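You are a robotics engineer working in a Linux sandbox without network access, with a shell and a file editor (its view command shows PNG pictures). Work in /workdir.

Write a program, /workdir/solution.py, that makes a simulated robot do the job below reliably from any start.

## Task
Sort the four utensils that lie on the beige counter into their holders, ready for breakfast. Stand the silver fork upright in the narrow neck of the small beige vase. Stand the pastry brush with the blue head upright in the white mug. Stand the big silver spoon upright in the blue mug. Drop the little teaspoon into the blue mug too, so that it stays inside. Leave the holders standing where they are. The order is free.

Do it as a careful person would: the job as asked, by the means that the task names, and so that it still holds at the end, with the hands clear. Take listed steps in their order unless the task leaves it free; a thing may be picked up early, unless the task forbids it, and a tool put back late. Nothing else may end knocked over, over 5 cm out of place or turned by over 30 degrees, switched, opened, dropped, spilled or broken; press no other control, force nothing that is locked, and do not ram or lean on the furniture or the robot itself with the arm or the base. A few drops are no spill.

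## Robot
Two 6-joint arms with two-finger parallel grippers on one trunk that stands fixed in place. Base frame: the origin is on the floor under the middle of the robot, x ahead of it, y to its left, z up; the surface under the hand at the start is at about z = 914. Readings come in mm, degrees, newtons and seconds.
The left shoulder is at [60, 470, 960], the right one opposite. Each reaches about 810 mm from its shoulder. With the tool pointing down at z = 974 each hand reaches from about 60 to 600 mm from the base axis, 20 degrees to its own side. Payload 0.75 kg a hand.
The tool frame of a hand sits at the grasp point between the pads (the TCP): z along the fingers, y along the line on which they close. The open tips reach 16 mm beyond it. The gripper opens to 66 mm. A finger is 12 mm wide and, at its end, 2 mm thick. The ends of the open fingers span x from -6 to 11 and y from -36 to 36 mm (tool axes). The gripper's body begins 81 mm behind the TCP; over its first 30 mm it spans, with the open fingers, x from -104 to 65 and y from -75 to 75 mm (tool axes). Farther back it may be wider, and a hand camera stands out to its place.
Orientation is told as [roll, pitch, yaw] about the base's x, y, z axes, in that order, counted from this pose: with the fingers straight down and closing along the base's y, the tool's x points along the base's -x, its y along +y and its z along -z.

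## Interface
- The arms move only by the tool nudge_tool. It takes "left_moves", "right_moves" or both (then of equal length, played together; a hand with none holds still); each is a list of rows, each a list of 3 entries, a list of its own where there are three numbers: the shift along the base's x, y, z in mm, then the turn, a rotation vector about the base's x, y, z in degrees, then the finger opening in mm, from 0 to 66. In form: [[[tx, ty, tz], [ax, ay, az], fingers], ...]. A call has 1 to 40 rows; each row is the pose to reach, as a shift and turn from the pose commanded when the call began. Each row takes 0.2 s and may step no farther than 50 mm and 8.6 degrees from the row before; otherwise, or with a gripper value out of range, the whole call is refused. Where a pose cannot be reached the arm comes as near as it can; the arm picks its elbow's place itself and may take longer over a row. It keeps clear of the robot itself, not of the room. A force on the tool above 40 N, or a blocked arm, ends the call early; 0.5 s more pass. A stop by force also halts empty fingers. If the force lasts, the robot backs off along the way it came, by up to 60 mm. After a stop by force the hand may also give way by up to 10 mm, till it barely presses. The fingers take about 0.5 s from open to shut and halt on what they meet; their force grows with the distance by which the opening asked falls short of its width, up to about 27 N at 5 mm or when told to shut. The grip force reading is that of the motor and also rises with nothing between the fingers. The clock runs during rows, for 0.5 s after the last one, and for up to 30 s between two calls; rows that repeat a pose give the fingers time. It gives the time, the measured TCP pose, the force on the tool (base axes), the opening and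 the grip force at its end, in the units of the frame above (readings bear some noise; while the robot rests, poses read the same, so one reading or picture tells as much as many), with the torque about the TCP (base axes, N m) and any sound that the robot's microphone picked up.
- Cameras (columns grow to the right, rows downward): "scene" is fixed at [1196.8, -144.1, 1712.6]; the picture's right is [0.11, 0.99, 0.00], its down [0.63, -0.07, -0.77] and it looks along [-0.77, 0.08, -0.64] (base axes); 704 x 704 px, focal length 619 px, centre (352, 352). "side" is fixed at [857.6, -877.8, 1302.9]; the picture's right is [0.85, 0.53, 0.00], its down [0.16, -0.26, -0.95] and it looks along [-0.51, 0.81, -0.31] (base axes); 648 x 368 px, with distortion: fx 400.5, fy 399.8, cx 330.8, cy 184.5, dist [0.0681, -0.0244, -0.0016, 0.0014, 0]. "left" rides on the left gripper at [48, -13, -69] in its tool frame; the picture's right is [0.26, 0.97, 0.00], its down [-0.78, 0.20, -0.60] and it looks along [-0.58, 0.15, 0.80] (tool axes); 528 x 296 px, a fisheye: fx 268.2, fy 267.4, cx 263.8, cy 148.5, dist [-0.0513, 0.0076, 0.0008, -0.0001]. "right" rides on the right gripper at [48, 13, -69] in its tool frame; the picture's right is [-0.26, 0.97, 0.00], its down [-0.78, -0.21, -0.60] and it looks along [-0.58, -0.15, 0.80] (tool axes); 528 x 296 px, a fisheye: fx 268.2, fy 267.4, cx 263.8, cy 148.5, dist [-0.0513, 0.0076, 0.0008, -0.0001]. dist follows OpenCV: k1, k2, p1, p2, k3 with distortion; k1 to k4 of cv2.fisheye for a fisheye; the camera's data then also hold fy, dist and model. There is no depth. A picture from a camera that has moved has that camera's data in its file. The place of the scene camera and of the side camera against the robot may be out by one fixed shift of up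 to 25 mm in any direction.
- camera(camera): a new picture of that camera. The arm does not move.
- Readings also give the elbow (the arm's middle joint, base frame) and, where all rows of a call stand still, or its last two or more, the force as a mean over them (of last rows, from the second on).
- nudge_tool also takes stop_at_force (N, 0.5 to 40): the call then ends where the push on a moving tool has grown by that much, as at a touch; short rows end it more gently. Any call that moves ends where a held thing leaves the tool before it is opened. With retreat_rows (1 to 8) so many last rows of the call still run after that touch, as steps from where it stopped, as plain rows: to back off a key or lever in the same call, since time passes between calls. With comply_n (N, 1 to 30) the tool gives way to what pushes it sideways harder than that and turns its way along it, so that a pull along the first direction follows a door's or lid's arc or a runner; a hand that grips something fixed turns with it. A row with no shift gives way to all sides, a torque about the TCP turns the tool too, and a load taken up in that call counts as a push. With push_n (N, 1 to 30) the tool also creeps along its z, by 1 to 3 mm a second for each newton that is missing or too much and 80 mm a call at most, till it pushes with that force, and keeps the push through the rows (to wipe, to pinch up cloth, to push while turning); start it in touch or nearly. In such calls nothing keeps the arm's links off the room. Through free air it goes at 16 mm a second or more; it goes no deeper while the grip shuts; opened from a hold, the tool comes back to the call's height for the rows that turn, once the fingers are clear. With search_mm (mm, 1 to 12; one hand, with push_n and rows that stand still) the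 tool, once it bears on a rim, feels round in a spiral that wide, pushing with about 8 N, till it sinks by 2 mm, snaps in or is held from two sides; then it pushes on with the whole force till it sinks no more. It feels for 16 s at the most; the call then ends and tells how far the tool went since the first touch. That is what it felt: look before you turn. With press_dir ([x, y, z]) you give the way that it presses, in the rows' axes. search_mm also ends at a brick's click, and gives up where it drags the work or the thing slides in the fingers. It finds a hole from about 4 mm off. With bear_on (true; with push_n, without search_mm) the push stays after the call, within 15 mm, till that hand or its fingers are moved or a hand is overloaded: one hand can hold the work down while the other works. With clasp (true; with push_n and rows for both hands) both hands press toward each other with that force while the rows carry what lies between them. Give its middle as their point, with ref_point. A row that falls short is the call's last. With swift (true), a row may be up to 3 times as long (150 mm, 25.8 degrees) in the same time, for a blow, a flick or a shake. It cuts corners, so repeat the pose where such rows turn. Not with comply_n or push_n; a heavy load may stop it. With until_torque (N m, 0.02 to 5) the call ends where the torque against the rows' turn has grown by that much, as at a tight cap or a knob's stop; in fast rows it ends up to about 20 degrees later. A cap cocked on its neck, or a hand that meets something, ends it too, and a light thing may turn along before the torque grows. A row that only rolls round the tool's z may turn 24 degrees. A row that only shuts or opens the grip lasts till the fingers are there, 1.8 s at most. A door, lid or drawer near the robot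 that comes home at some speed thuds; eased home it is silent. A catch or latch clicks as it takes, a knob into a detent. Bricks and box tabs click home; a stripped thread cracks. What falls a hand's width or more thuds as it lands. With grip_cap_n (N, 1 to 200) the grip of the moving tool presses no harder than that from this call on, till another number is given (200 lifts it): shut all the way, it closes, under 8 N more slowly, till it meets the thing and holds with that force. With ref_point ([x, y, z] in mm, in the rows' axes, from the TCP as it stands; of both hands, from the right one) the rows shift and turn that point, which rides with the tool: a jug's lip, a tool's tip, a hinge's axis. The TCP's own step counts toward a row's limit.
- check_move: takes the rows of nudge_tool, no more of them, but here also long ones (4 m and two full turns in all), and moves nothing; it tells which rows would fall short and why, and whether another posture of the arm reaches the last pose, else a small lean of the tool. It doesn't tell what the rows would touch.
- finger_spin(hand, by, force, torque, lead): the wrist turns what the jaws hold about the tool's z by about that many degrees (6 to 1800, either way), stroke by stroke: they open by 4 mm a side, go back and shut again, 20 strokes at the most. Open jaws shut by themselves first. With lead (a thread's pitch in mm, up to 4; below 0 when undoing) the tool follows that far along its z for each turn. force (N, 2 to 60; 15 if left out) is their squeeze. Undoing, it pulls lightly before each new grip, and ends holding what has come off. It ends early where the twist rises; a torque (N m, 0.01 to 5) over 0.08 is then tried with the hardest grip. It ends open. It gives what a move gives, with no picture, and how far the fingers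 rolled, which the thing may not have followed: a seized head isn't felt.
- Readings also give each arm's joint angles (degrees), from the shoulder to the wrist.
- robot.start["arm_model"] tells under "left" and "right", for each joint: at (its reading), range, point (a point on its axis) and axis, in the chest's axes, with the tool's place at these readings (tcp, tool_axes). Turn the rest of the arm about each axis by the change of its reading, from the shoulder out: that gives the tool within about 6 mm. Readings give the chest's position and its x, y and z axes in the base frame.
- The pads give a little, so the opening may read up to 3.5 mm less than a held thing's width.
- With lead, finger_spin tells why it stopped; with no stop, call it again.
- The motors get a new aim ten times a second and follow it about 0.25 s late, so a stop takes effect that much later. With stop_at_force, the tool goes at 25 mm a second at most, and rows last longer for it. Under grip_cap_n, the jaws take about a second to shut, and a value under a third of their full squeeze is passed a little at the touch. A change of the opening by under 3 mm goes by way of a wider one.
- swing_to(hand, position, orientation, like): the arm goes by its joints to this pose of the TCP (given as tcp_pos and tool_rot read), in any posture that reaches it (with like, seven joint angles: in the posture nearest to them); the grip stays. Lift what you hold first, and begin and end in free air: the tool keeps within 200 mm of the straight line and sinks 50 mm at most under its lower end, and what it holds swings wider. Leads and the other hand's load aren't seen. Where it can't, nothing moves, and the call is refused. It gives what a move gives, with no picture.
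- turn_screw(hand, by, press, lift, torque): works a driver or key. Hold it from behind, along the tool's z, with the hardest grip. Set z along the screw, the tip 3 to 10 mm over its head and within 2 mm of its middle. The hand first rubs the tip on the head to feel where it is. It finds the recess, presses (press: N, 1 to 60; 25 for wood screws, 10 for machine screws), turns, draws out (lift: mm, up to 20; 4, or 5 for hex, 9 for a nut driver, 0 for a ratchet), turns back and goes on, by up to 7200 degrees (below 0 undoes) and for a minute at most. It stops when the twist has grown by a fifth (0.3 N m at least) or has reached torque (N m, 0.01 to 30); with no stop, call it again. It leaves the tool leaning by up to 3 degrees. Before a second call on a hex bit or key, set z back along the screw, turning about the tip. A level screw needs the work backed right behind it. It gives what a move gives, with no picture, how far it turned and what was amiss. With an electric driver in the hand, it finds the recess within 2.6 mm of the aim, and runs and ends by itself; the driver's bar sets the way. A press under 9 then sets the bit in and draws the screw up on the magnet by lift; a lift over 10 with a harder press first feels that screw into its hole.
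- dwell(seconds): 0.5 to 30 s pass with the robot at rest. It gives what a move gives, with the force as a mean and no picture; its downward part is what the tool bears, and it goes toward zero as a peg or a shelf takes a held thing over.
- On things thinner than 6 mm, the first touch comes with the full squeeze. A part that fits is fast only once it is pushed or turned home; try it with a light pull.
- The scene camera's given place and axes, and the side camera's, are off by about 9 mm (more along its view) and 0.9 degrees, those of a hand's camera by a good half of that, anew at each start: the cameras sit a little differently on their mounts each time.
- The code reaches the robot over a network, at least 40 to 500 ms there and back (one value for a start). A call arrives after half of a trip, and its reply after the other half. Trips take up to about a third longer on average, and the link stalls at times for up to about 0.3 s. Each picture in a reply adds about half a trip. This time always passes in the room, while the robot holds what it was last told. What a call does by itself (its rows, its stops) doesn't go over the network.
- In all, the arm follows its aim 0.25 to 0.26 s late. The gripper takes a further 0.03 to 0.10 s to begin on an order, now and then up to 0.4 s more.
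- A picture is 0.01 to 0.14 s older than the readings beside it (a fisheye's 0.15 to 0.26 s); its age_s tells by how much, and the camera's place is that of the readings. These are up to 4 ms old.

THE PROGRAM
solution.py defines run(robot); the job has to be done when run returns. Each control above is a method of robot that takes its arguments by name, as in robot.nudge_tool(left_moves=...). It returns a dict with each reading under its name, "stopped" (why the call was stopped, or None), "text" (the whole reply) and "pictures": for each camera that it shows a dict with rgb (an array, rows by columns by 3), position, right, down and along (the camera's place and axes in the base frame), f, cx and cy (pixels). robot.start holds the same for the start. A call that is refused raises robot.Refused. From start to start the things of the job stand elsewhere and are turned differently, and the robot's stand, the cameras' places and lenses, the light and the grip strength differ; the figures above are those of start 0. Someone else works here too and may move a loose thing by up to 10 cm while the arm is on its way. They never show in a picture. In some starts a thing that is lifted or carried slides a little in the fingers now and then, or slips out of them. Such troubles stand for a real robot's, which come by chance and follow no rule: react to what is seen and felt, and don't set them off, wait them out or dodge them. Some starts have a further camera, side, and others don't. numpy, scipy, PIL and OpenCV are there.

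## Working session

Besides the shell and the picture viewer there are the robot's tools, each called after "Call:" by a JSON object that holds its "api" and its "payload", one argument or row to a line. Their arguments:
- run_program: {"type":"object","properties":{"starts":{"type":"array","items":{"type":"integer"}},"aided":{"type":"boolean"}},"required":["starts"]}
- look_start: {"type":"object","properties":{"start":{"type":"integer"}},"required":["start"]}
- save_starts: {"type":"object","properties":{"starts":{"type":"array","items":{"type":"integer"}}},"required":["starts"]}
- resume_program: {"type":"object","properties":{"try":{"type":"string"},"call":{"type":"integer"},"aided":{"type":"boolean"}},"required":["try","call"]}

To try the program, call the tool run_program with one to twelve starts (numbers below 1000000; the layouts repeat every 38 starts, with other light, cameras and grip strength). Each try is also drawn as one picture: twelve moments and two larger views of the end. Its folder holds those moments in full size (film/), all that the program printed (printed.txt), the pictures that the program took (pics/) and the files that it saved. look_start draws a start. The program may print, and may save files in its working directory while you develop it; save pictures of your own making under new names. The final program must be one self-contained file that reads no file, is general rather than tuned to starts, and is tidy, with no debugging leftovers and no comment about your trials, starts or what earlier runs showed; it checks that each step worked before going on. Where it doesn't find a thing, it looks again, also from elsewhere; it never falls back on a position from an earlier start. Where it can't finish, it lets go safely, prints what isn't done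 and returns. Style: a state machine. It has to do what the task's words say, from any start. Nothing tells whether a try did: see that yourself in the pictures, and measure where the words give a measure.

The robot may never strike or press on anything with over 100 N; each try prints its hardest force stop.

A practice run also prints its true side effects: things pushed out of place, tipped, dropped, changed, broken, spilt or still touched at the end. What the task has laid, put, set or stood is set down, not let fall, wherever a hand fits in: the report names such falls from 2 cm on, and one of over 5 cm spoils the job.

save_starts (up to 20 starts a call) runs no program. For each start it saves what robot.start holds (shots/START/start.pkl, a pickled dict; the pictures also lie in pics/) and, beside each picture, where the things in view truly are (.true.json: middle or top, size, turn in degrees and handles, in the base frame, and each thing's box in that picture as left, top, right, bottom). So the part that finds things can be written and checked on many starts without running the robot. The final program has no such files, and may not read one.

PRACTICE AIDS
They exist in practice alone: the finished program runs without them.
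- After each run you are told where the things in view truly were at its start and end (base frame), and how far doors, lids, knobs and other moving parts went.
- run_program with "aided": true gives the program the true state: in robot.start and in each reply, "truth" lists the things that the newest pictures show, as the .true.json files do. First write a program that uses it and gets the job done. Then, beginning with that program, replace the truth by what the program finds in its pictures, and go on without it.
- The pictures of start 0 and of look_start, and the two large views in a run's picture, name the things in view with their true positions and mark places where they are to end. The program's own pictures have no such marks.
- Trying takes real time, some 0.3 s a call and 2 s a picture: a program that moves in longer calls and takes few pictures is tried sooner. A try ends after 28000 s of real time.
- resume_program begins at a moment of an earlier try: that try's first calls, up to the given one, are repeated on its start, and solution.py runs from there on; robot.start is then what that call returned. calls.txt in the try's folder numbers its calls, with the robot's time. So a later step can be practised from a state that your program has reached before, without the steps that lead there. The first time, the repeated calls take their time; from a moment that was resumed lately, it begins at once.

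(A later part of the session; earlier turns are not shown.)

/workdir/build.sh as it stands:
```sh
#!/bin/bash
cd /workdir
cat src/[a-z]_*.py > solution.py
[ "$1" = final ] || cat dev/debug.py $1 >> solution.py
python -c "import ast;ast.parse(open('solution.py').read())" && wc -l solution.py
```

```bash
cd /workdir; sed -n 118,240p runs/036_start366/debug.txt | cut -c1-220; cat runs/036_start366/printed.txt; ls runs/036_start366 runs/036_start366/film; sed -n 120,135p runs/036_start366/calls.txt | cut -c1-250
```

```text
   [105] standing brush [160.   7.   0.] q=0.73 seen=2.0 lean 10 az 157 | vs truth dc [-2.2 -0.7 -1.7] z [ 920.  1122.6]/[920.0, 1126.0] tilt 99 yaw 161.0 (80,157)
[105] t=228 real=384 cpu=30 CHOOSE brush right [157.3  10.3   0. ]
   plan spoon Pick(cost=np.float64(5.773756665434358), hand='left', option=array([ 72., -40.,  -7.,   0.]))
[105] t=228 real=390 cpu=36 APPROACH spoon left [ 72. -40.  -7.   0.]
   [106] glide r vias 1 to [  0. -19.  91.   0. 108.   0.] err [ 1.6 -1.8 -1.9]
   [107] glide l vias 1 to [-40.  44.  39.  19.  60. -40.] err [-0.2  0.7  0.5]
   calib ties 15 
   [109] holders {'timer': [842.0, 0.0], 'blue ': [467.0, 14.0], 'white': [418.0, -151.0], 'vase': [667.0, -139.0]} unseen {'blue mug'} 
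   [111] holders {'timer': [842.0, -0.0], 'blue ': [467.0, 14.0], 'white': [418.0, -151.0], 'vase': [667.0, -138.0]} unseen {'blue mug'} 
   [112] glide r vias 0 to [ 27.  18.  54.  14.  87. -95.] err [ 0.3 -1.6  0.3]
   [112] LOOKED FOR ['blue mug']
   [114] holders {'timer': [842.0, -0.0], 'blue ': [467.0, 15.0], 'white': [419.0, -152.0], 'vase': [668.0, -138.0]} unseen  
   [114] lying q=0.74 | vs truth dc [-2.9  1.1  0.6] z [915.5 931.8]/[914.0, 932.0] tilt 0 yaw 173.0 (0,-6)
   [114] found spoon q=0.74 seen=1.6 at [639.4  70.   -6.5] up 1 | vs truth dc [-2.6  1.   0.6] z [915.5 931.8]/[914.0, 932.0] tilt 0 yaw 173.0 (0,-7)
[114] t=260 real=437 cpu=38 GRASP spoon left [ 72. -40.  -7.   0.]
   [115] reach l [615.1  73.  961.5] err [-0.4 -1.9  0.9] 0.3 F [4.0, -2.8, 6.2] w 46.0
   [117] lying q=0.70 | vs truth dc [-3.8  1.2  0.6] z [915.5 931.8]/[914.0, 932.0] tilt 0 yaw 173.0 (0,-7)
   [117] holders {'timer': [842.0, -0.0], 'blue ': [467.0, 15.0], 'white': [418.0, -151.0], 'vase': [668.0, -138.0]} unseen {'blue mug'} 
   [119] holders {'timer': [842.0, -0.0], 'blue ': [467.0, 15.0], 'white': [419.0, -151.0], 'vase': [668.0, -138.0]} unseen  
   [121] reach l [614.6  73.1 947.5] err [ 0.4 -1.1  0.9] 0.2 F [-3.9, 2.7, -8.9] w 25.2
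   [123] reach l [614.3  73.3 933.5] err [-0.2 -1.   1.6] 0.4 F [-9.2, 6.7, 9.6] w 25.1
   [124] grip l 0 -> 4.6/29.8 F [-23.5, 17.5, 3.3] z 933.8
   [125] reach l [614.3  73.3 963.5] err [-0.7  0.7 -8.1] 0.9 F [-1.7, 1.4, -10.0] w 4.6
   [126] reach l [ 604.1   80.6 1013.5] err [0.3 1.7 1.4] 0.4 F [2.0, -1.6, -8.3] w 4.6
[126] t=280 real=467 cpu=39 ROUTE spoon left [ 0. 14.  0.  0.]
[126] t=280 real=467 cpu=39 HAND_OVER spoon left [ 0. 14.  0.  0.]
   [127] glide r vias 0 to [  0. -19.  91.   0. 108.   0.] err [ 1.3  1.1 -0. ]
   [128] STOPPED stopped in row 4 (left hand): the force on the tool passed its limit at 40 N (the readings are from after the stop); the commanded pose is now the measured one
Interrupted in hand_over: stopped in row 4 (left hand): the force on the tool passed its limit at 40 N (the readings are from after the stop); the commanded pose is now the measured one
[128] t=287 real=480 cpu=39 RECOVER spoon left [ 0. 14.  0.  0.]
   [129] grip l 0 -> 4.6/29.9 F [-24.1, 19.7, -10.2] z 1042.6
   [130] grip r 46 -> 45.7/0.0 F [-1.5, 0.4, -1.2] z 1155.7
[130] t=290 real=485 cpu=39 ROUTE spoon left [ 0. 14.  0.  0.]
[130] t=290 real=485 cpu=39 HAND_OVER spoon left [ 0. 14.  0.  0.]
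   [131] glide l vias 2 to [-28.  19.  74. -72.  87. -23.] err [  0.9  -3.1 -14. ]
   [133] glide r vias 1 to [  79.   18.  103. -114.   65.   69.] err [ 3.4  3.4 -1.4]
   [134] reach r [ 322.4    4.9 1086.7] err [ 1.4 -2.2 -0.9] 0.6 F [5.8, 17.5, -4.1] w 45.7
   [136] held q=0.60 seen=1.3 foot moved [1.9 0.7 2.3] tcp-in-utensil [72.3 -0.1 21.2] w=4.5 | vs truth dc [-3.9  0.5 -0.5] z [1058.2 1166.5]/[1044.0, 1178.0] tilt 88 yaw 117.0 (-31,-63)
   [137] reach r [ 359.1   20.7 1088.1] err [-1.   2.1 -0.5] 0.2 F [-6.4, -15.6, 0.3] w 45.7
   [139] held q=0.51 seen=1.5 foot moved [-1.2 -1.2 -1.9] tcp-in-utensil [72.1  0.9 20.4] w=4.5 | vs truth dc [-3.5  1.4  0.1] z [1056.2 1167.3]/[1043.0, 1177.0] tilt 88 yaw 117.0 (-32,-64)
   [140] reach r [ 386.1   32.4 1090.7] err [-0.5  0.1  1.4] 0.2 F [-6.0, -16.5, 0.8] w 45.7
   [142] grip r 0 -> 6.3/28.7 F [0.4, 1.1, 0.4] z 1091.3
   [144] grip l 46 -> 46.3/0.1 F [-3.8, 2.4, -2.6] z 1123.4
   [145] reach l [ 408.3  139.4 1146.2] err [-0.3  0.4  1.8] 0.4 F [-20.4, 5.3, -7.4] w 46.3
   [146] glide l vias 1 to [  0. -19.  91.   0. 108.   0.] err [1.6 0.  0.8]
[146] t=330 real=546 cpu=41 ROUTE spoon right [ 0. 14.  0.  0.]
[146] t=330 real=546 cpu=41 CARRY spoon right [20. 14.  0.  0.]
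   [147] glide r vias 1 to [  59.   30.   48.  -58.   46. -121.] err [ 4.7  1.6 -3.6]
   [148] holders {'timer': [842.0, -0.0], 'blue ': [468.0, 15.0], 'white': [418.0, -151.0], 'vase': [668.0, -138.0]} unseen  
[148] t=336 real=556 cpu=41 WATCH spoon right [20. 14.  0.  0.]
   [149] glide l vias 1 to [ -13.   44.   52. -107.  102.  -58.] err [-1.2  0.3  1. ]
[149] t=344 real=564 cpu=41 AIM spoon right [20. 14.  0.  0.]
   [151] holders {'timer': [842.0, -0.0], 'blue ': [467.0, 17.0], 'white': [418.0, -152.0], 'vase': [667.0, -138.0]} unseen  
   [151] held q=0.57 seen=1.6 foot moved [ 0.9 -2.6 -2. ] tcp-in-utensil [129.1   0.6   7.2] w=6.3 | vs truth dc [-3.8  0.1  0.5] z [1074.5 1261.1]/[1072.0, 1261.0] tilt 104 yaw -161.0 (76,18)
   [152] reach r [ 495.3   26.6 1158.3] err [-0.5 -0.3 -1.2] 0.5 F [12.1, 22.5, 2.6] w 6.3
[152] t=348 real=572 cpu=42 LOWER spoon right [20. 14.  0.  0.]
   [154] reach r [ 495.3   26.6 1143.3] err [0.7 0.1 0.1] 0.3 F [1.4, 4.0, 5.1] w 6.3
   [156] holders {'timer': [842.0, -0.0], 'blue ': [467.0, 17.0], 'white': [417.0, -151.0], 'vase': [667.0, -138.0]} unseen  
   [156] held q=0.53 seen=1.6 foot moved [-2.1 -1.3  0.3] tcp-in-utensil [131.2   1.1   6. ] w=6.3 | vs truth dc [-4.2  1.2 -1.2] z [1013.8 1200.6]/[1014.0, 1202.0] tilt 103 yaw -161.0 (76,18)
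   [156] reach r [ 495.    25.7 1143.6] err [ 1.   1.1 -0.3] 0.7 F [1.4, 4.0, 5.1] w 6.3
   [157] reach r [ 497.2   26.5 1115.6] err [-0.2  0.  -0.3] 0.4 F [0.0, 4.6, 6.5] w 6.3
   [158] reach r [ 499.3   27.2 1079.6] err [-0.3  0.7 -0.1] 0.2 F [0.8, 2.6, 5.1] w 6.3
   [160] holders {'timer': [842.0, -0.0], 'blue ': [467.0, 16.0], 'white': [418.0, -152.0], 'vase': [668.0, -138.0]} unseen  
   [160] held q=0.45 seen=1.0 foot moved [ 0.3  2.2 -1.1] tcp-in-utensil [130.9   1.5   6. ] w=6.3 | vs truth dc [-3.9  0.7 -0.8] z [ 950.2 1136.9]/[950.0, 1139.0] tilt 103 yaw -159.0 (76,25)
   [162] reach r [ 496.3   23.9 1063.2] err [-0.5 -1.   1.9] 0.2 F [2.4, 5.7, -7.8] w 6.4
   [164] reach r [ 497.4   25.5 1049.4] err [ 1.7 -1.6 -0.1] 0.5 F [-6.7, -10.9, 3.6] w 6.4
[164] t=365 real=597 cpu=43 RELEASE spoon right [20. 14.  0.  0.]
   [166] grip r 12 -> 12.5/0.0 F [0.6, -0.4, -0.4] z 1049.3
   [167] grip r 46 -> 46.5/0.0 F [3.1, 3.1, 1.7] z 1050.0
   [168] reach r [ 456.    -0.6 1065.7] err [ 1.8  1.  -5.2] 0.5 F [12.0, 16.2, -2.8] w 46.5
[168] t=372 real=605 cpu=43 VERIFY spoon right [20. 14.  0.  0.]
   [171] holders {'timer': [842.0, -0.0], 'blue ': [467.0, 13.0], 'white': [418.0, -152.0], 'vase': [667.0, -139.0]} unseen  
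   [171] standing spoon [20. 14.  0.] q=0.60 seen=2.1 lean 11 az 23 | vs truth dc [-5.4 -2.  -1.4] z [ 919.9 1106.1]/[920.0, 1109.0] tilt 103 yaw -159.0 (75,21)
[171] t=372 real=610 cpu=44 CHOOSE spoon right [21.2 15.4 -4.4]
   plan teaspoon Pick(cost=np.float64(7.616107151146846), hand='left', option=array([ 53., -20.,   0.,   0.]))
[171] t=372 real=611 cpu=45 APPROACH teaspoon left [ 53. -20.   0.   0.]
   [173] glide r vias 1 to [  0. -19.  91.   0. 108.   0.] err [ 4.6  1.6 -1.5]
   [174] glide l vias 1 to [-25.  34.  51.  -6.  76.  18.] err [-0.3  0.3  2. ]
   calib ties 16 
   [176] holders {'timer': [842.0, -0.0], 'blue ': [467.0, 16.0], 'white': [418.0, -151.0], 'vase': [668.0, -138.0]} unseen  
   [176] lying q=0.75 | vs truth dc [-1.2  0.9  0.1] z [915.1 927.1]/[914.0, 928.0] tilt 0 yaw 137.0 (0,-43)
   [176] found teaspoon q=0.75 seen=1.8 at [603.7 185.8 -43. ] up 1 | vs truth dc [-1.3  0.8  0.1] z [915.1 927.1]/[914.0, 928.0] tilt 0 yaw 137.0 (0,-43)
[176] t=393 real=630 cpu=47 GRASP teaspoon left [ 53. -20.   0.   0.]
   [177] reach l [589.8 198.9 960.8] err [-1.  -1.4 -2.8] 0.3 F [7.9, -3.7, 7.9] w 45.8
   [179] lying q=0.70 | vs truth dc [-1.2  0.9  0.1] z [915.1 927.1]/[914.0, 928.0] tilt 0 yaw 137.0 (0,-43)
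   [179] holders {'timer': [842.0, -0.0], 'blue ': [468.0, 16.0], 'white': [418.0, -152.0], 'vase': [668.0, -138.0]} unseen  
   [181] reach l [590.2 198.7 946.8] err [-0.6 -1.   0.8] 0.3 F [27.4, -12.8, 2.8] w 24.1
   [183] reach l [589.8 198.9 932.8] err [1.8 3.8 0. ] 0.5 F [-22.5, 9.7, 0.3] w 24.3
   [184] grip l 0 -> 4.1/29.5 F [-20.1, 7.7, 1.8] z 933.0
   [185] reach l [589.8 198.9 962.8] err [ 2.3  3.7 -2.2] 0.8 F [-2.0, 1.9, -10.6] w 4.1
   [186] reach l [ 578.6  204.6 1012.8] err [-0.4 -0.1  0.6] 0.5 F [-2.9, 2.0, -10.4] w 4.1
[186] t=411 real=648 cpu=47 ROUTE teaspoon left [ 0. 15.  0.  0.]
[186] t=411 real=648 cpu=47 HAND_OVER teaspoon left [ 0. 15.  0.  0.]
   [187] glide l vias 1 to [-15.   1. 100. -85.  74. 126.] err [ 1.4  0.1 -1.7]
   [188] glide r vias 0 to [ 51.  19.  65.  61.  34. -89.] err [ 2.9  0.6 -2. ]
   [189] reach r [ 376.    75.1 1222.2] err [ 1.1  0.2 -1.1] 0.2 F [14.2, 15.6, 3.4] w 46.5
   [191] held q=0.55 seen=1.4 foot moved [ 4.6  2.5 -1.8] tcp-in-utensil [55.3  2.  18. ] w=4.1 | vs truth dc [-2.4  3.   0.9] z [1126.3 1233.9]/[1116.0, 1245.0] tilt 65 yaw 48.0 (51,-136)
   [192] reach r [ 385.6  117.9 1213.2] err [-1.6  0.9  2.2] 0.5 F [-18.8, -23.5, -13.3] w 46.5
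   [194] held q=0.59 seen=1.6 foot moved [-1.6 -0.1  0.8] tcp-in-utensil [53.4  3.2 18.7] w=4.1 | vs truth dc [-3.5  1.4  1.2] z [1127.6 1235.2]/[1116.0, 1245.0] tilt 65 yaw 48.0 (51,-135)
Interrupted in hand_over: a pose is out of reach
[194] t=429 real=678 cpu=49 RECOVER teaspoon left [ 0. 15.  0.  0.]
   [195] grip l 0 -> 4.1/30.4 F [9.1, -1.7, -0.6] z 1174.6
   [196] grip r 46 -> 46.5/0.1 F [-13.2, -17.0, -8.1] z 1216.1
[196] t=434 real=682 cpu=49 ROUTE teaspoon left [ 0. 15.  0.  0.]
[196] t=434 real=682 cpu=49 HAND_OVER teaspoon left [ 0. 15.  0.  0.]
   [197] glide r vias 0 to [  0. -19.  91.   0. 108.   0.] err [ 3.5  0.7 -1.4]
   [198] glide l vias 0 to [-18.  20. 102. -92. 101. 105.] err [ 0.4 -0.8  0. ]
   [199] glide r vias 1 to [ 54.  18.  68.  39.  38. -32.] err [ 3.1  1.3 -1.5]
   [201] reach r [ 353.7   72.9 1163.7] err [-0.5 -0.7 -0.5] 0.2 F [-0.5, 2.5, -7.2] w 46.5
   [203] held q=0.43 seen=0.5 foot moved [-2.5  0.9  1.5] tcp-in-utensil [50.5  2.1 19.5] w=4.1 | vs truth dc [-1.5  0.2  5. ] z [1040.2 1170.6]/[1030.0, 1172.0] tilt 78 yaw 114.0 (71,-68)
   [205] reach r [ 362.3  106.6 1149. ] err [0.3 0.9 0.4] 0.2 F [4.4, 3.1, 7.3] w 46.5
   [207] held q=0.63 seen=0.9 foot moved [ 4.  -0.6 -3.9] tcp-in-utensil [55.3  1.5 18.2] w=4.1 | vs truth dc [-1.4  2.2  0. ] z [1035.8 1165. ]/[1030.0, 1172.0] tilt 78 yaw 115.0 (70,-68)
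   [208] reach r [ 366.9  134.9 1131.3] err [ 0.1 -0.4  0.5] 0.1 F [-14.9, -21.5, -9.0] w 46.5
   [210] grip r 0 -> 5.6/30.0 F [9.9, 12.4, 4.8] z 1131.6
   [212] grip l 46 -> 46.1/0.0 F [-3.3, -0.9, -2.2] z 1088.9
   [213] reach l [ 397.2  225.4 1080. ] err [-0.8  0.4 -0.1] 0.2 F [-16.2, 1.0, 1.3] w 46.1
   [214] glide l vias 0 to [  0. -19.  91.   0. 108.   0.] err [ 1.6 -0.6 -0.3]
[214] t=476 real=748 cpu=50 ROUTE teaspoon right [ 0. 15.  0.  0.]
[214] t=476 real=748 cpu=50 CARRY teaspoon right [190.  13. 180.   1.]
   [215] glide r vias 1 to [ 65.  32.  40. -49.  72.  55.] err [ 2.1 -0.4 -0.4]
   [216] holders {'timer': [842.0, -0.0], 'blue ': [467.0, 16.0], 'white': [418.0, -151.0], 'vase': [668.0, -138.0]} unseen  
[216] t=482 real=756 cpu=50 WATCH teaspoon right [190.  13. 180.   1.]
   [217] glide l vias 0 to [ -15.   45.   49. -105.   95.  -89.] err [ 0.5 -0.2 -0.2]
Interrupted in hand_over: stopped in row 4 (left hand): the force on the tool passed its limit at 40 N (the readings are from after the stop); the commanded pose is now the measured one
Interrupted in hand_over: a pose is out of reach
END real=832 cpu=55 mem=375
runs/036_start366:
calls.txt
debug.txt
film
film.png
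log.pkl
pics
printed.txt
solution.py

runs/036_start366/film:
00_0s.png
01_57s.png
02_107s.png
03_138s.png
04_192s.png
05_254s.png
06_337s.png
07_372s.png
08_424s.png
09_453s.png
10_494s.png
11_535s.png
120 268.2 s nudge_tool
121 269.6 s nudge_tool
122 270.9 s nudge_tool
123 272.9 s nudge_tool
124 274.7 s nudge_tool
125 277.0 s nudge_tool
126 279.6 s nudge_tool
127 285.2 s nudge_tool
128 287.0 s nudge_tool
129 288.6 s nudge_tool
130 290.3 s nudge_tool
131 297.2 s nudge_tool
132 306.1 s nudge_tool
133 307.0 s nudge_tool
134 308.4 s nudge_tool
135 308.6 s camera
```

```bash
cd /workdir; ./build.sh dev/v_belief.py
```

```text
2186 solution.py
```

Call:
{"api": "run_program", "payload": {
  "starts": [24,3,8,13,17,26,30,35],
  "aided": true
}}

```text
start 24: the program ran to its end; ended at 450 s after 226 calls; force stops 1, the hardest at 40 N; side effects: none; picture: runs/037_start24/film.png
truly, at the start (base frame, mm): spoon middle [642.0, 69.0, 923.0], turned 173.0 degrees; mug middle [459.0, 29.0, 961.0], turned 129.0 degrees; fork middle [623.0, -398.0, 925.0], turned -125.0 degrees; small vase middle [670.0, -139.0, 959.0], turned 123.0 degrees; pastry brush middle [511.0, -261.0, 920.0], turned -5.0 degrees; mug middle [405.0, -159.0, 961.0], turned -154.0 degrees; teaspoon middle [605.0, 185.0, 921.0], turned 137.0 degrees
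truly, at the end (base frame, mm): spoon middle [498.0, 27.0, 1014.0], turned -161.0 degrees; mug middle [459.0, 29.0, 961.0], turned 129.0 degrees; fork middle [651.0, -136.0, 1012.0], turned 173.0 degrees; small vase middle [670.0, -139.0, 959.0], turned 123.0 degrees; pastry brush middle [427.0, -184.0, 1023.0], turned -76.0 degrees; mug middle [405.0, -159.0, 961.0], turned -154.0 degrees; teaspoon middle [441.0, 13.0, 989.0], turned 17.0 degrees
truly, parts that move: dial turns from 0 (shut) to 355 (open) degrees: 0 at the start, 0 to 0 on the way, 0 at the end
Interrupted in hand_over: stopped in row 3 (left hand): the force on the tool passed its limit at 40 N (the readings are from after the stop); the commanded pose is now the measured one
END real=727 cpu=50 mem=395

start 3: the program ran to its end; ended at 508 s after 252 calls; force stops 2, the hardest at 40 N; side effects: none; picture: runs/037_start3/film.png
truly, at the start (base frame, mm): spoon middle [583.0, 214.0, 923.0], turned 101.0 degrees; mug middle [407.0, 141.0, 961.0], turned 122.0 degrees; fork middle [430.0, -285.0, 925.0], turned -179.0 degrees; small vase middle [580.0, 58.0, 959.0], turned -95.0 degrees; pastry brush middle [513.0, -177.0, 920.0], turned -156.0 degrees; mug middle [438.0, -20.0, 961.0], turned -18.0 degrees; teaspoon middle [337.0, 328.0, 921.0], turned -28.0 degrees
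truly, at the end (base frame, mm): spoon middle [632.0, -277.0, 923.0], turned -6.0 degrees; mug middle [407.0, 141.0, 961.0], turned 123.0 degrees; fork middle [574.0, 76.0, 1015.0], turned 109.0 degrees; small vase middle [580.0, 58.0, 959.0], turned -95.0 degrees; pastry brush middle [428.0, 35.0, 1023.0], turned 104.0 degrees; mug middle [449.0, -2.0, 961.0], turned -15.0 degrees; teaspoon middle [390.0, 133.0, 988.0], turned 4.0 degrees; cutlery drawer middle [486.0, 472.0, 751.0], slid to 0.0 (shut 0.0, open 380.0)
truly, parts that move: dial turns from 0 (shut) to 355 (open) degrees: 0 at the start, 0 to 0 on the way, 0 at the end; utensil drawer slides from 0 (shut) to 380 (open) mm: 0 at the start, 0 to 0 on the way, 0 at the end; cutlery drawer slides from 0 (shut) to 380 (open) mm: 0 at the start, 0 to 0 on the way, 0 at the end; towel drawer slides from 0 (shut) to 380 (open) mm: 0 at the start, 0 to 0 on the way, 0 at the end
Interrupted in lower: stopped in row 6 (right hand): the force on the tool passed its limit at 40 N (the readings are from after the stop); the commanded pose is now the measured one
Interrupted in recover: a pose is out of reach
Interrupted in recover: a pose is out of reach
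Interrupted in recover: a pose is out of reach
Interrupted in recover: a pose is out of reach
Interrupted in recover: a pose is out of reach
Interrupted in recover: a pose is out of reach
Interrupted in recover: a pose is out of reach
Interrupted in recover: a pose is out of reach
Interrupted in recover: a pose is out of reach
Interrupted in recover: a pose is out of reach
Interrupted in recover: a pose is out of reach
Interrupted in recover: a pose is out of reach
Interrupted in recover: a pose is out of reach
Interrupted in recover: a pose is out of reach
Interrupted in recover: a pose is out of reach
Interrupted in set_down: stopped in row 3 (right hand): the force on the tool passed its limit at 40 N (the readings are from after the stop); the commanded pose is now the measured one
Not done: the spoon is not seen in the blue mug.
END real=792 cpu=55 mem=388

start 8: the program ran to its end; ended at 474 s after 222 calls; force stops 0; side effects: none; picture: runs/037_start8/film.png
truly, at the start (base frame, mm): spoon middle [594.0, 186.0, 923.0], turned 3.0 degrees; mug middle [412.0, 96.0, 961.0], turned -173.0 degrees; fork middle [417.0, -257.0, 925.0], turned -54.0 degrees; small vase middle [590.0, -2.0, 959.0], turned 46.0 degrees; pastry brush middle [500.0, -134.0, 920.0], turned 0.0 degrees; mug middle [447.0, -54.0, 961.0], turned 8.0 degrees; teaspoon middle [476.0, 349.0, 921.0], turned -60.0 degrees
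truly, at the end (base frame, mm): spoon middle [434.0, 128.0, 1014.0], turned -96.0 degrees; mug middle [412.0, 96.0, 961.0], turned -172.0 degrees; fork middle [583.0, -20.0, 1013.0], turned -109.0 degrees; small vase middle [590.0, -2.0, 959.0], turned 46.0 degrees; pastry brush middle [397.0, -47.0, 1023.0], turned 167.0 degrees; mug middle [447.0, -54.0, 961.0], turned 8.0 degrees; teaspoon middle [406.0, 84.0, 988.0], turned 14.0 degrees
truly, parts that move: dial turns from 0 (shut) to 355 (open) degrees: 0 at the start, 0 to 0 on the way, 0 at the end; utensil drawer slides from 0 (shut) to 380 (open) mm: 0 at the start, 0 to 0 on the way, 0 at the end; towel drawer slides from 0 (shut) to 380 (open) mm: 0 at the start, 0 to 0 on the way, 0 at the end; cutlery drawer slides from 0 (shut) to 380 (open) mm: 0 at the start, 0 to 0 on the way, 0 at the end
END real=723 cpu=57 mem=385

start 13: the program ran to its end; ended at 677 s after 301 calls; force stops 0; side effects: none; picture: runs/037_start13/film.png
truly, at the start (base frame, mm): spoon middle [597.0, 236.0, 923.0], turned 146.0 degrees; mug middle [440.0, 83.0, 961.0], turned -177.0 degrees; fork middle [533.0, -224.0, 925.0], turned -24.0 degrees; small vase middle [630.0, 22.0, 959.0], turned 117.0 degrees; pastry brush middle [558.0, -94.0, 920.0], turned -163.0 degrees; mug middle [378.0, -76.0, 961.0], turned 119.0 degrees; teaspoon middle [349.0, 418.0, 921.0], turned -99.0 degrees
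truly, at the end (base frame, mm): spoon middle [485.0, 99.0, 1014.0], turned -153.0 degrees; mug middle [440.0, 83.0, 961.0], turned -177.0 degrees; fork middle [621.0, 6.0, 1008.0], turned -120.0 degrees; small vase middle [630.0, 22.0, 959.0], turned 117.0 degrees; pastry brush middle [367.0, -67.0, 1024.0], turned 130.0 degrees; mug middle [378.0, -76.0, 961.0], turned 119.0 degrees; teaspoon middle [431.0, 77.0, 988.0], turned 8.0 degrees; cutlery drawer middle [486.0, 422.0, 751.0], slid to 0.0 (shut 0.0, open 380.0)
truly, parts that move: dial turns from 0 (shut) to 355 (open) degrees: 0 at the start, 0 to 0 on the way, 0 at the end; utensil drawer slides from 0 (shut) to 380 (open) mm: 0 at the start, 0 to 0 on the way, 0 at the end; cutlery drawer slides from 0 (shut) to 380 (open) mm: 0 at the start, 0 to 0 on the way, 0 at the end; towel drawer slides from 0 (shut) to 380 (open) mm: 0 at the start, 0 to 0 on the way, 0 at the end
Interrupted in grasp: stopped in row 9 (right hand): the held thing left the tool; the commanded pose is now the measured one
END real=982 cpu=68 mem=416

start 17: the program ran to its end; ended at 404 s after 200 calls; force stops 0; side effects: none; picture: runs/037_start17/film.png
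truly, at the start (base frame, mm): spoon middle [475.0, 326.0, 923.0], turned -75.0 degrees; mug middle [354.0, 135.0, 961.0], turned -160.0 degrees; fork middle [372.0, -303.0, 925.0], turned -42.0 degrees; small vase middle [631.0, 34.0, 959.0], turned -32.0 degrees; pastry brush middle [407.0, -77.0, 920.0], turned -179.0 degrees; mug middle [412.0, 1.0, 961.0], turned 180.0 degrees; teaspoon middle [556.0, 342.0, 921.0], turned -91.0 degrees
truly, at the end (base frame, mm): spoon middle [379.0, 170.0, 1013.0], turned -102.0 degrees; mug middle [354.0, 135.0, 961.0], turned -160.0 degrees; fork middle [623.0, 17.0, 1008.0], turned -123.0 degrees; small vase middle [631.0, 34.0, 959.0], turned -32.0 degrees; pastry brush middle [442.0, -30.0, 1023.0], turned -69.0 degrees; mug middle [412.0, 1.0, 961.0], turned 180.0 degrees; teaspoon middle [348.0, 127.0, 988.0], turned 33.0 degrees
truly, parts that move: dial turns from 0 (shut) to 355 (open) degrees: 0 at the start, 0 to 0 on the way, 0 at the end; utensil drawer slides from 0 (shut) to 380 (open) mm: 0 at the start, 0 to 0 on the way, 0 at the end; cutlery drawer slides from 0 (shut) to 380 (open) mm: 0 at the start, 0 to 0 on the way, 0 at the end
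END real=628 cpu=51 mem=391

start 26: the program ran to its end; ended at 540 s after 274 calls; force stops 0; side effects: none; picture: runs/037_start26/film.png
truly, at the start (base frame, mm): spoon middle [565.0, 67.0, 923.0], turned -167.0 degrees; mug middle [659.0, -51.0, 961.0], turned 88.0 degrees; fork middle [644.0, -454.0, 925.0], turned 75.0 degrees; small vase middle [678.0, -172.0, 959.0], turned -100.0 degrees; pastry brush middle [700.0, -293.0, 920.0], turned -5.0 degrees; mug middle [514.0, -159.0, 961.0], turned 109.0 degrees; teaspoon middle [529.0, 261.0, 921.0], turned -86.0 degrees
truly, at the end (base frame, mm): spoon middle [646.0, -97.0, 1014.0], turned 67.0 degrees; mug middle [659.0, -51.0, 961.0], turned 88.0 degrees; fork middle [676.0, -189.0, 1016.0], turned -96.0 degrees; small vase middle [678.0, -172.0, 959.0], turned -100.0 degrees; pastry brush middle [531.0, -145.0, 1023.0], turned 72.0 degrees; mug middle [514.0, -159.0, 961.0], turned 109.0 degrees; teaspoon middle [637.0, -51.0, 988.0], turned -57.0 degrees
truly, parts that move: dial turns from 0 (shut) to 355 (open) degrees: 0 at the start, 0 to 0 on the way, 0 at the end; utensil drawer slides from 0 (shut) to 380 (open) mm: 0 at the start, 0 to 0 on the way, 0 at the end; cutlery drawer slides from 0 (shut) to 380 (open) mm: 0 at the start, 0 to 0 on the way, 0 at the end
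Interrupted in recover: stopped in row 1 (right hand): the held thing left the tool; the commanded pose is now the measured one
END real=845 cpu=63 mem=381

start 30: the program ran to its end; ended at 581 s after 288 calls; force stops 0; side effects: none; picture: runs/037_start30/film.png
truly, at the start (base frame, mm): spoon middle [355.0, 97.0, 923.0], turned -179.0 degrees; mug middle [412.0, 21.0, 961.0], turned 180.0 degrees; fork middle [462.0, -336.0, 925.0], turned 65.0 degrees; small vase middle [590.0, -42.0, 959.0], turned -162.0 degrees; pastry brush middle [477.0, -195.0, 920.0], turned 171.0 degrees; mug middle [391.0, -83.0, 961.0], turned 173.0 degrees; teaspoon middle [592.0, 208.0, 921.0], turned 50.0 degrees
truly, at the end (base frame, mm): spoon middle [458.0, 20.0, 1013.0], turned -178.0 degrees; mug middle [410.0, 24.0, 961.0], turned 175.0 degrees; fork middle [587.0, -61.0, 1009.0], turned -103.0 degrees; small vase middle [590.0, -42.0, 959.0], turned -162.0 degrees; pastry brush middle [404.0, -118.0, 1023.0], turned -95.0 degrees; mug middle [391.0, -83.0, 961.0], turned 173.0 degrees; teaspoon middle [400.0, 24.0, 988.0], turned -2.0 degrees; towel drawer middle [486.0, -393.0, 751.0], slid to 0.0 (shut 0.0, open 380.0)
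truly, parts that move: dial turns from 0 (shut) to 355 (open) degrees: 0 at the start, 0 to 0 on the way, 0 at the end; towel drawer slides from 0 (shut) to 380 (open) mm: 0 at the start, 0 to 0 on the way, 0 at the end; utensil drawer slides from 0 (shut) to 380 (open) mm: 0 at the start, 0 to 0 on the way, 0 at the end
Interrupted in recover: stopped in row 1 (right hand): the held thing left the tool; the commanded pose is now the measured one
END real=861 cpu=72 mem=407

start 35: the program ran to its end; ended at 478 s after 224 calls; force stops 0; side effects: none; picture: runs/037_start35/film.png
truly, at the start (base frame, mm): spoon middle [481.0, 147.0, 923.0], turned 171.0 degrees; mug middle [462.0, 32.0, 961.0], turned 180.0 degrees; fork middle [486.0, -373.0, 925.0], turned 56.0 degrees; small vase middle [598.0, 10.0, 959.0], turned 31.0 degrees; pastry brush middle [635.0, -204.0, 920.0], turned -75.0 degrees; mug middle [430.0, -87.0, 961.0], turned 82.0 degrees; teaspoon middle [502.0, 308.0, 921.0], turned -85.0 degrees
truly, at the end (base frame, mm): spoon middle [486.0, 62.0, 1013.0], turned -101.0 degrees; mug middle [462.0, 32.0, 961.0], turned 180.0 degrees; fork middle [593.0, -8.0, 1008.0], turned -108.0 degrees; small vase middle [598.0, 10.0, 959.0], turned 31.0 degrees; pastry brush middle [415.0, -135.0, 1023.0], turned -109.0 degrees; mug middle [430.0, -87.0, 961.0], turned 82.0 degrees; teaspoon middle [454.0, 23.0, 988.0], turned 18.0 degrees
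truly, parts that move: dial turns from 0 (shut) to 355 (open) degrees: 0 at the start, 0 to 0 on the way, 0 at the end; utensil drawer slides from 0 (shut) to 380 (open) mm: 0 at the start, 0 to 0 on the way, 0 at the end
Interrupted in aim: a pose is out of reach
END real=755 cpu=51 mem=390
```

```bash
cd /workdir; cp tmp/final_035.py solution.py; for s in 24 3 8 13 17 26 30 35; do echo "=== $s"; grep -E "CORRUPT|skipped|NOT IN PLACE|LOOKED|MOVED|SEARCH|SET_DOWN|Interr" runs/037_start$s/debug.txt | cut -c1-230 | uniq; done
```

```text
=== 24
   CORRUPT route brush white mug [ 417.4 -152.1  914. ] -> [418.6 -84.7 914. ]
   [74] holders {'timer': [840.0, -3.0], 'blue ': [468.0, 15.0], 'white': [417.0, -152.0], 'vase': [667.0, -141.0]} unseen  MOVED {'white mug'} {'blue mug': np.float64(132.0), 'white mug': np.float64(172.0)}
   [74] NOT IN PLACE, lost set()
   [108] LOOKED FOR ['blue mug']
Interrupted in hand_over: stopped in row 3 (left hand): the force on the tool passed its limit at 40 N (the readings are from after the stop); the commanded pose is now the measured one
   CORRUPT choose teaspoon blue mug [467.1  15.7 914. ] -> [481.6 -34.2 914. ]
   (skipped, filled)
   CORRUPT route teaspoon blue mug [467.7  15.4 914. ] -> [399.5 -54.5 914. ]
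   (skipped, filled)
=== 3
   CORRUPT choose fork white mug [421.8 -11.5 914. ] -> [349.2  21.9 914. ]
   [26] holders {'timer': [728.0, 184.0], 'blue ': [418.0, 128.0], 'white': [423.0, -11.0], 'vase': [581.0, 61.0]} unseen  MOVED {'white mug'} {'blue mug': np.float64(124.0), 'white mug': np.float64(348.0)}
   [26] NOT IN PLACE, lost set()
   CORRUPT route fork white mug [424.1 -10.5 914. ] -> [485.1  -5.9 914. ]
[38] t=94 real=155 cpu=20 SET_DOWN fork right [0. 7. 0. 0.]
   [49] holders {'timer': [729.0, 184.0], 'blue ': [418.0, 129.0], 'white': [434.0, 7.0], 'vase': [582.0, 62.0]} unseen  MOVED {'white mug'} {'blue mug': np.float64(124.0), 'white mug': np.float64(352.0)}
   [49] NOT IN PLACE, lost set()
   [102] LOOKED FOR ['white mug']
Interrupted in lower: stopped in row 6 (right hand): the force on the tool passed its limit at 40 N (the readings are from after the stop); the commanded pose is now the measured one
Interrupted in recover: a pose is out of reach
[193] t=393 real=622 cpu=48 SET_DOWN spoon right [210.  14.   0.   0.]
Interrupted in set_down: stopped in row 3 (right hand): the force on the tool passed its limit at 40 N (the readings are from after the stop); the commanded pose is now the measured one
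[197] t=403 real=637 cpu=48 SET_DOWN spoon right [210.  14.   0.   0.]
   CORRUPT route teaspoon blue mug [418.6 127.7 914. ] -> [399.  210.8 914. ]
   [223] holders {'timer': [728.0, 184.0], 'blue ': [418.0, 128.0], 'white': [435.0, 6.0], 'vase': [581.0, 61.0]} unseen  MOVED {'blue mug'} {'blue mug': np.float64(328.0), 'white mug': np.float64(352.0)}
   [223] NOT IN PLACE, lost set()
=== 8
   CORRUPT route fork vase [582.2   1.2 914. ] -> [647.2  44.9 914. ]
[34] t=94 real=143 cpu=19 SET_DOWN fork right [0. 7. 0. 0.]
   [46] holders {'timer': [770.0, 141.0], 'blue ': [422.0, 100.0], 'white': [420.0, -54.0], 'vase': [583.0, 1.0]} unseen  MOVED {'vase'} {'blue mug': np.float64(188.0), 'white mug': np.float64(8.0)}
   [46] NOT IN PLACE, lost set()
   CORRUPT choose brush white mug [420.2 -54.  914. ] -> [ 461.8 -136.2  914. ]
   [93] holders {'timer': [770.0, 141.0], 'blue ': [422.0, 100.0], 'white': [421.0, -53.0], 'vase': [583.0, 1.0]} unseen  MOVED {'white mug'} {'blue mug': np.float64(188.0), 'white mug': np.float64(16.0)}
   [93] NOT IN PLACE, lost set()
   [99] LOOKED FOR ['white mug']
   CORRUPT route brush white mug [422.9 -52.9 914. ] -> [436.3  -3.  914. ]
   [116] holders {'timer': [770.0, 141.0], 'blue ': [422.0, 100.0], 'white': [420.0, -54.0], 'vase': [583.0, 2.0]} unseen  MOVED {'white mug'} {'blue mug': np.float64(188.0), 'white mug': np.float64(16.0)}
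   [116] NOT IN PLACE, lost set()
   CORRUPT route teaspoon blue mug [422.9  98.8 914. ] -> [406.9 176.5 914. ]
   (skipped, filled)
=== 13
   CORRUPT choose fork white mug [386.2 -92.  914. ] -> [ 476.4 -129.8  914. ]
   [29] LOOKED FOR ['white mug']
   [31] holders {'timer': [728.0, 172.0], 'blue ': [456.0, 84.0], 'white': [386.0, -90.0], 'vase': [629.0, 24.0]} unseen  MOVED {'white mug'} {'blue mug': np.float64(184.0), 'white mug': np.float64(264.0)}
   [31] NOT IN PLACE, lost set()
   [39] LOOKED FOR ['white mug']
   CORRUPT route fork vase [628.5  23.6 914. ] -> [648.6 -24.1 914. ]
   [55] holders {'timer': [728.0, 172.0], 'blue ': [456.0, 85.0], 'white': [387.0, -91.0], 'vase': [629.0, 23.0]} unseen {'white mug'} MOVED {'vase'} {'blue mug': np.float64(184.0), 'white mug': np.float64(264.0)}
   [58] LOOKED FOR ['white mug']
   [60] NOT IN PLACE, lost set()
   [66] LOOKED FOR ['blue mug', 'white mug']
   [99] LOOKED FOR ['white mug']
   [114] LOOKED FOR ['white mug']
   [123] LOOKED FOR ['white mug']
Interrupted in grasp: stopped in row 9 (right hand): the held thing left the tool; the commanded pose is now the measured one
[139] t=311 real=464 cpu=33 SEARCH None right None
   [160] LOOKED FOR ['white mug']
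   CORRUPT choose teaspoon blue mug [455.2  83.9 914. ] -> [393.9 112.  914. ]
   (skipped, filled)
=== 17
   CORRUPT route fork vase [627.7  36.  914. ] -> [633.8 -51.5 914. ]
   [36] holders {'timer': [726.0, 162.0], 'blue ': [369.0, 141.0], 'white': [428.0, 1.0], 'vase': [628.0, 36.0]} unseen  MOVED {'vase'} {'blue mug': np.float64(200.0), 'white mug': np.float64(180.0)}
   [36] NOT IN PLACE, lost set()
   CORRUPT choose brush white mug [426.8   1.  914. ] -> [462.5 -52.5 914. ]
   [70] holders {'timer': [726.0, 162.0], 'blue ': [368.0, 141.0], 'white': [427.0, 1.0], 'vase': [627.0, 36.0]} unseen  MOVED {'white mug'} {'blue mug': np.float64(200.0), 'white mug': np.float64(176.0)}
   [70] NOT IN PLACE, lost set()
   CORRUPT route brush white mug [426.7   0.4 914. ] -> [480.2 -18.3 914. ]
   [84] holders {'timer': [726.0, 162.0], 'blue ': [368.0, 141.0], 'white': [427.0, 0.0], 'vase': [627.0, 36.0]} unseen  MOVED {'white mug'} {'blue mug': np.float64(200.0), 'white mug': np.float64(192.0)}
   [84] NOT IN PLACE, lost set()
   CORRUPT route spoon blue mug [368.4 140.6 914. ] -> [354.7 206.7 914. ]
   [124] holders {'timer': [725.0, 162.0], 'blue ': [368.0, 141.0], 'white': [425.0, 3.0], 'vase': [627.0, 36.0]} unseen  MOVED {'blue mug'} {'blue mug': np.float64(204.0), 'white mug': np.float64(192.0)}
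   [124] NOT IN PLACE, lost set()
=== 26
   [28] LOOKED FOR ['white mug']
[39] t=97 real=162 cpu=23 SET_DOWN spoon left [ 0. 14.  0.  0.]
   CORRUPT choose teaspoon blue mug [656.8 -71.8 914. ] -> [698.8  10.9 914. ]
   (skipped, filled)
   [107] LOOKED FOR ['white mug']
   CORRUPT route brush white mug [ 519.  -179.2  914. ] -> [ 564.4 -202.9  914. ]
[192] t=376 real=607 cpu=46 SET_DOWN brush right [0. 7. 0. 0.]
   [202] holders {'timer': [869.0, -7.0], 'blue ': [658.0, -72.0], 'white': [519.0, -179.0], 'vase': [678.0, -175.0]} unseen  MOVED {'white mug'} {'blue mug': np.float64(88.0), 'white mug': np.float64(112.0)}
   [202] NOT IN PLACE, lost set()
Interrupted in recover: stopped in row 1 (right hand): the held thing left the tool; the commanded pose is now the measured one
[218] t=421 real=676 cpu=51 SEARCH None right None
=== 30
   CORRUPT choose brush white mug [408.8 -88.7 914. ] -> [347.2 -64.4 914. ]
   [81] holders {'timer': [727.0, 55.0], 'blue ': [431.0, 18.0], 'white': [410.0, -88.0], 'vase': [590.0, -46.0]} unseen  MOVED {'white mug'} {'blue mug': np.float64(180.0), 'white mug': np.float64(32.0)}
   [81] NOT IN PLACE, lost set()
Interrupted in recover: stopped in row 1 (right hand): the held thing left the tool; the commanded pose is now the measured one
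   CORRUPT choose spoon blue mug [432.4  18.3 914. ] -> [517.6  54.8 914. ]
[98] t=199 real=316 cpu=31 SEARCH None right None
   [111] holders {'timer': [733.0, 57.0], 'blue ': [431.0, 18.0], 'white': [408.0, -89.0], 'vase': [590.0, -45.0]} unseen  MOVED {'blue mug'} {'blue mug': np.float64(180.0), 'white mug': np.float64(32.0)}
   [247] LOOKED FOR ['blue mug']
   CORRUPT route teaspoon blue mug [428.4  18.9 914. ] -> [433.3  76.3 914. ]
   (skipped, filled)
=== 35
   CORRUPT route fork vase [599.5  18.  914. ] -> [541.7  28.8 914. ]
   [37] holders {'timer': [779.0, 83.0], 'blue ': [482.0, 39.0], 'white': [429.0, -99.0], 'vase': [599.0, 18.0]} unseen {'white mug'} MOVED {'vase'} {'blue mug': np.float64(180.0), 'white mug': np.float64(84.0)}
   [40] LOOKED FOR ['white mug']
   [42] NOT IN PLACE, lost set()
   [48] LOOKED FOR ['white mug']
   CORRUPT route brush white mug [428.6 -98.9 914. ] -> [440.4 -44.5 914. ]
   [90] holders {'timer': [780.0, 82.0], 'blue ': [481.0, 39.0], 'white': [429.0, -99.0], 'vase': [598.0, 20.0]} unseen  MOVED {'white mug'} {'blue mug': np.float64(180.0), 'white mug': np.float64(80.0)}
   [90] NOT IN PLACE, lost set()
Interrupted in aim: a pose is out of reach
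   CORRUPT route spoon blue mug [481.7  38.6 914. ] -> [390.7  27.4 914. ]
   [147] holders {'timer': [780.0, 82.0], 'blue ': [481.0, 39.0], 'white': [429.0, -97.0], 'vase': [599.0, 19.0]} unseen  MOVED {'blue mug'} {'blue mug': np.float64(184.0), 'white mug': np.float64(80.0)}
   [147] NOT IN PLACE, lost set()
   CORRUPT route teaspoon blue mug [481.8  38.7 914. ] -> [475.1 -16.9 914. ]
   (skipped, filled)
```

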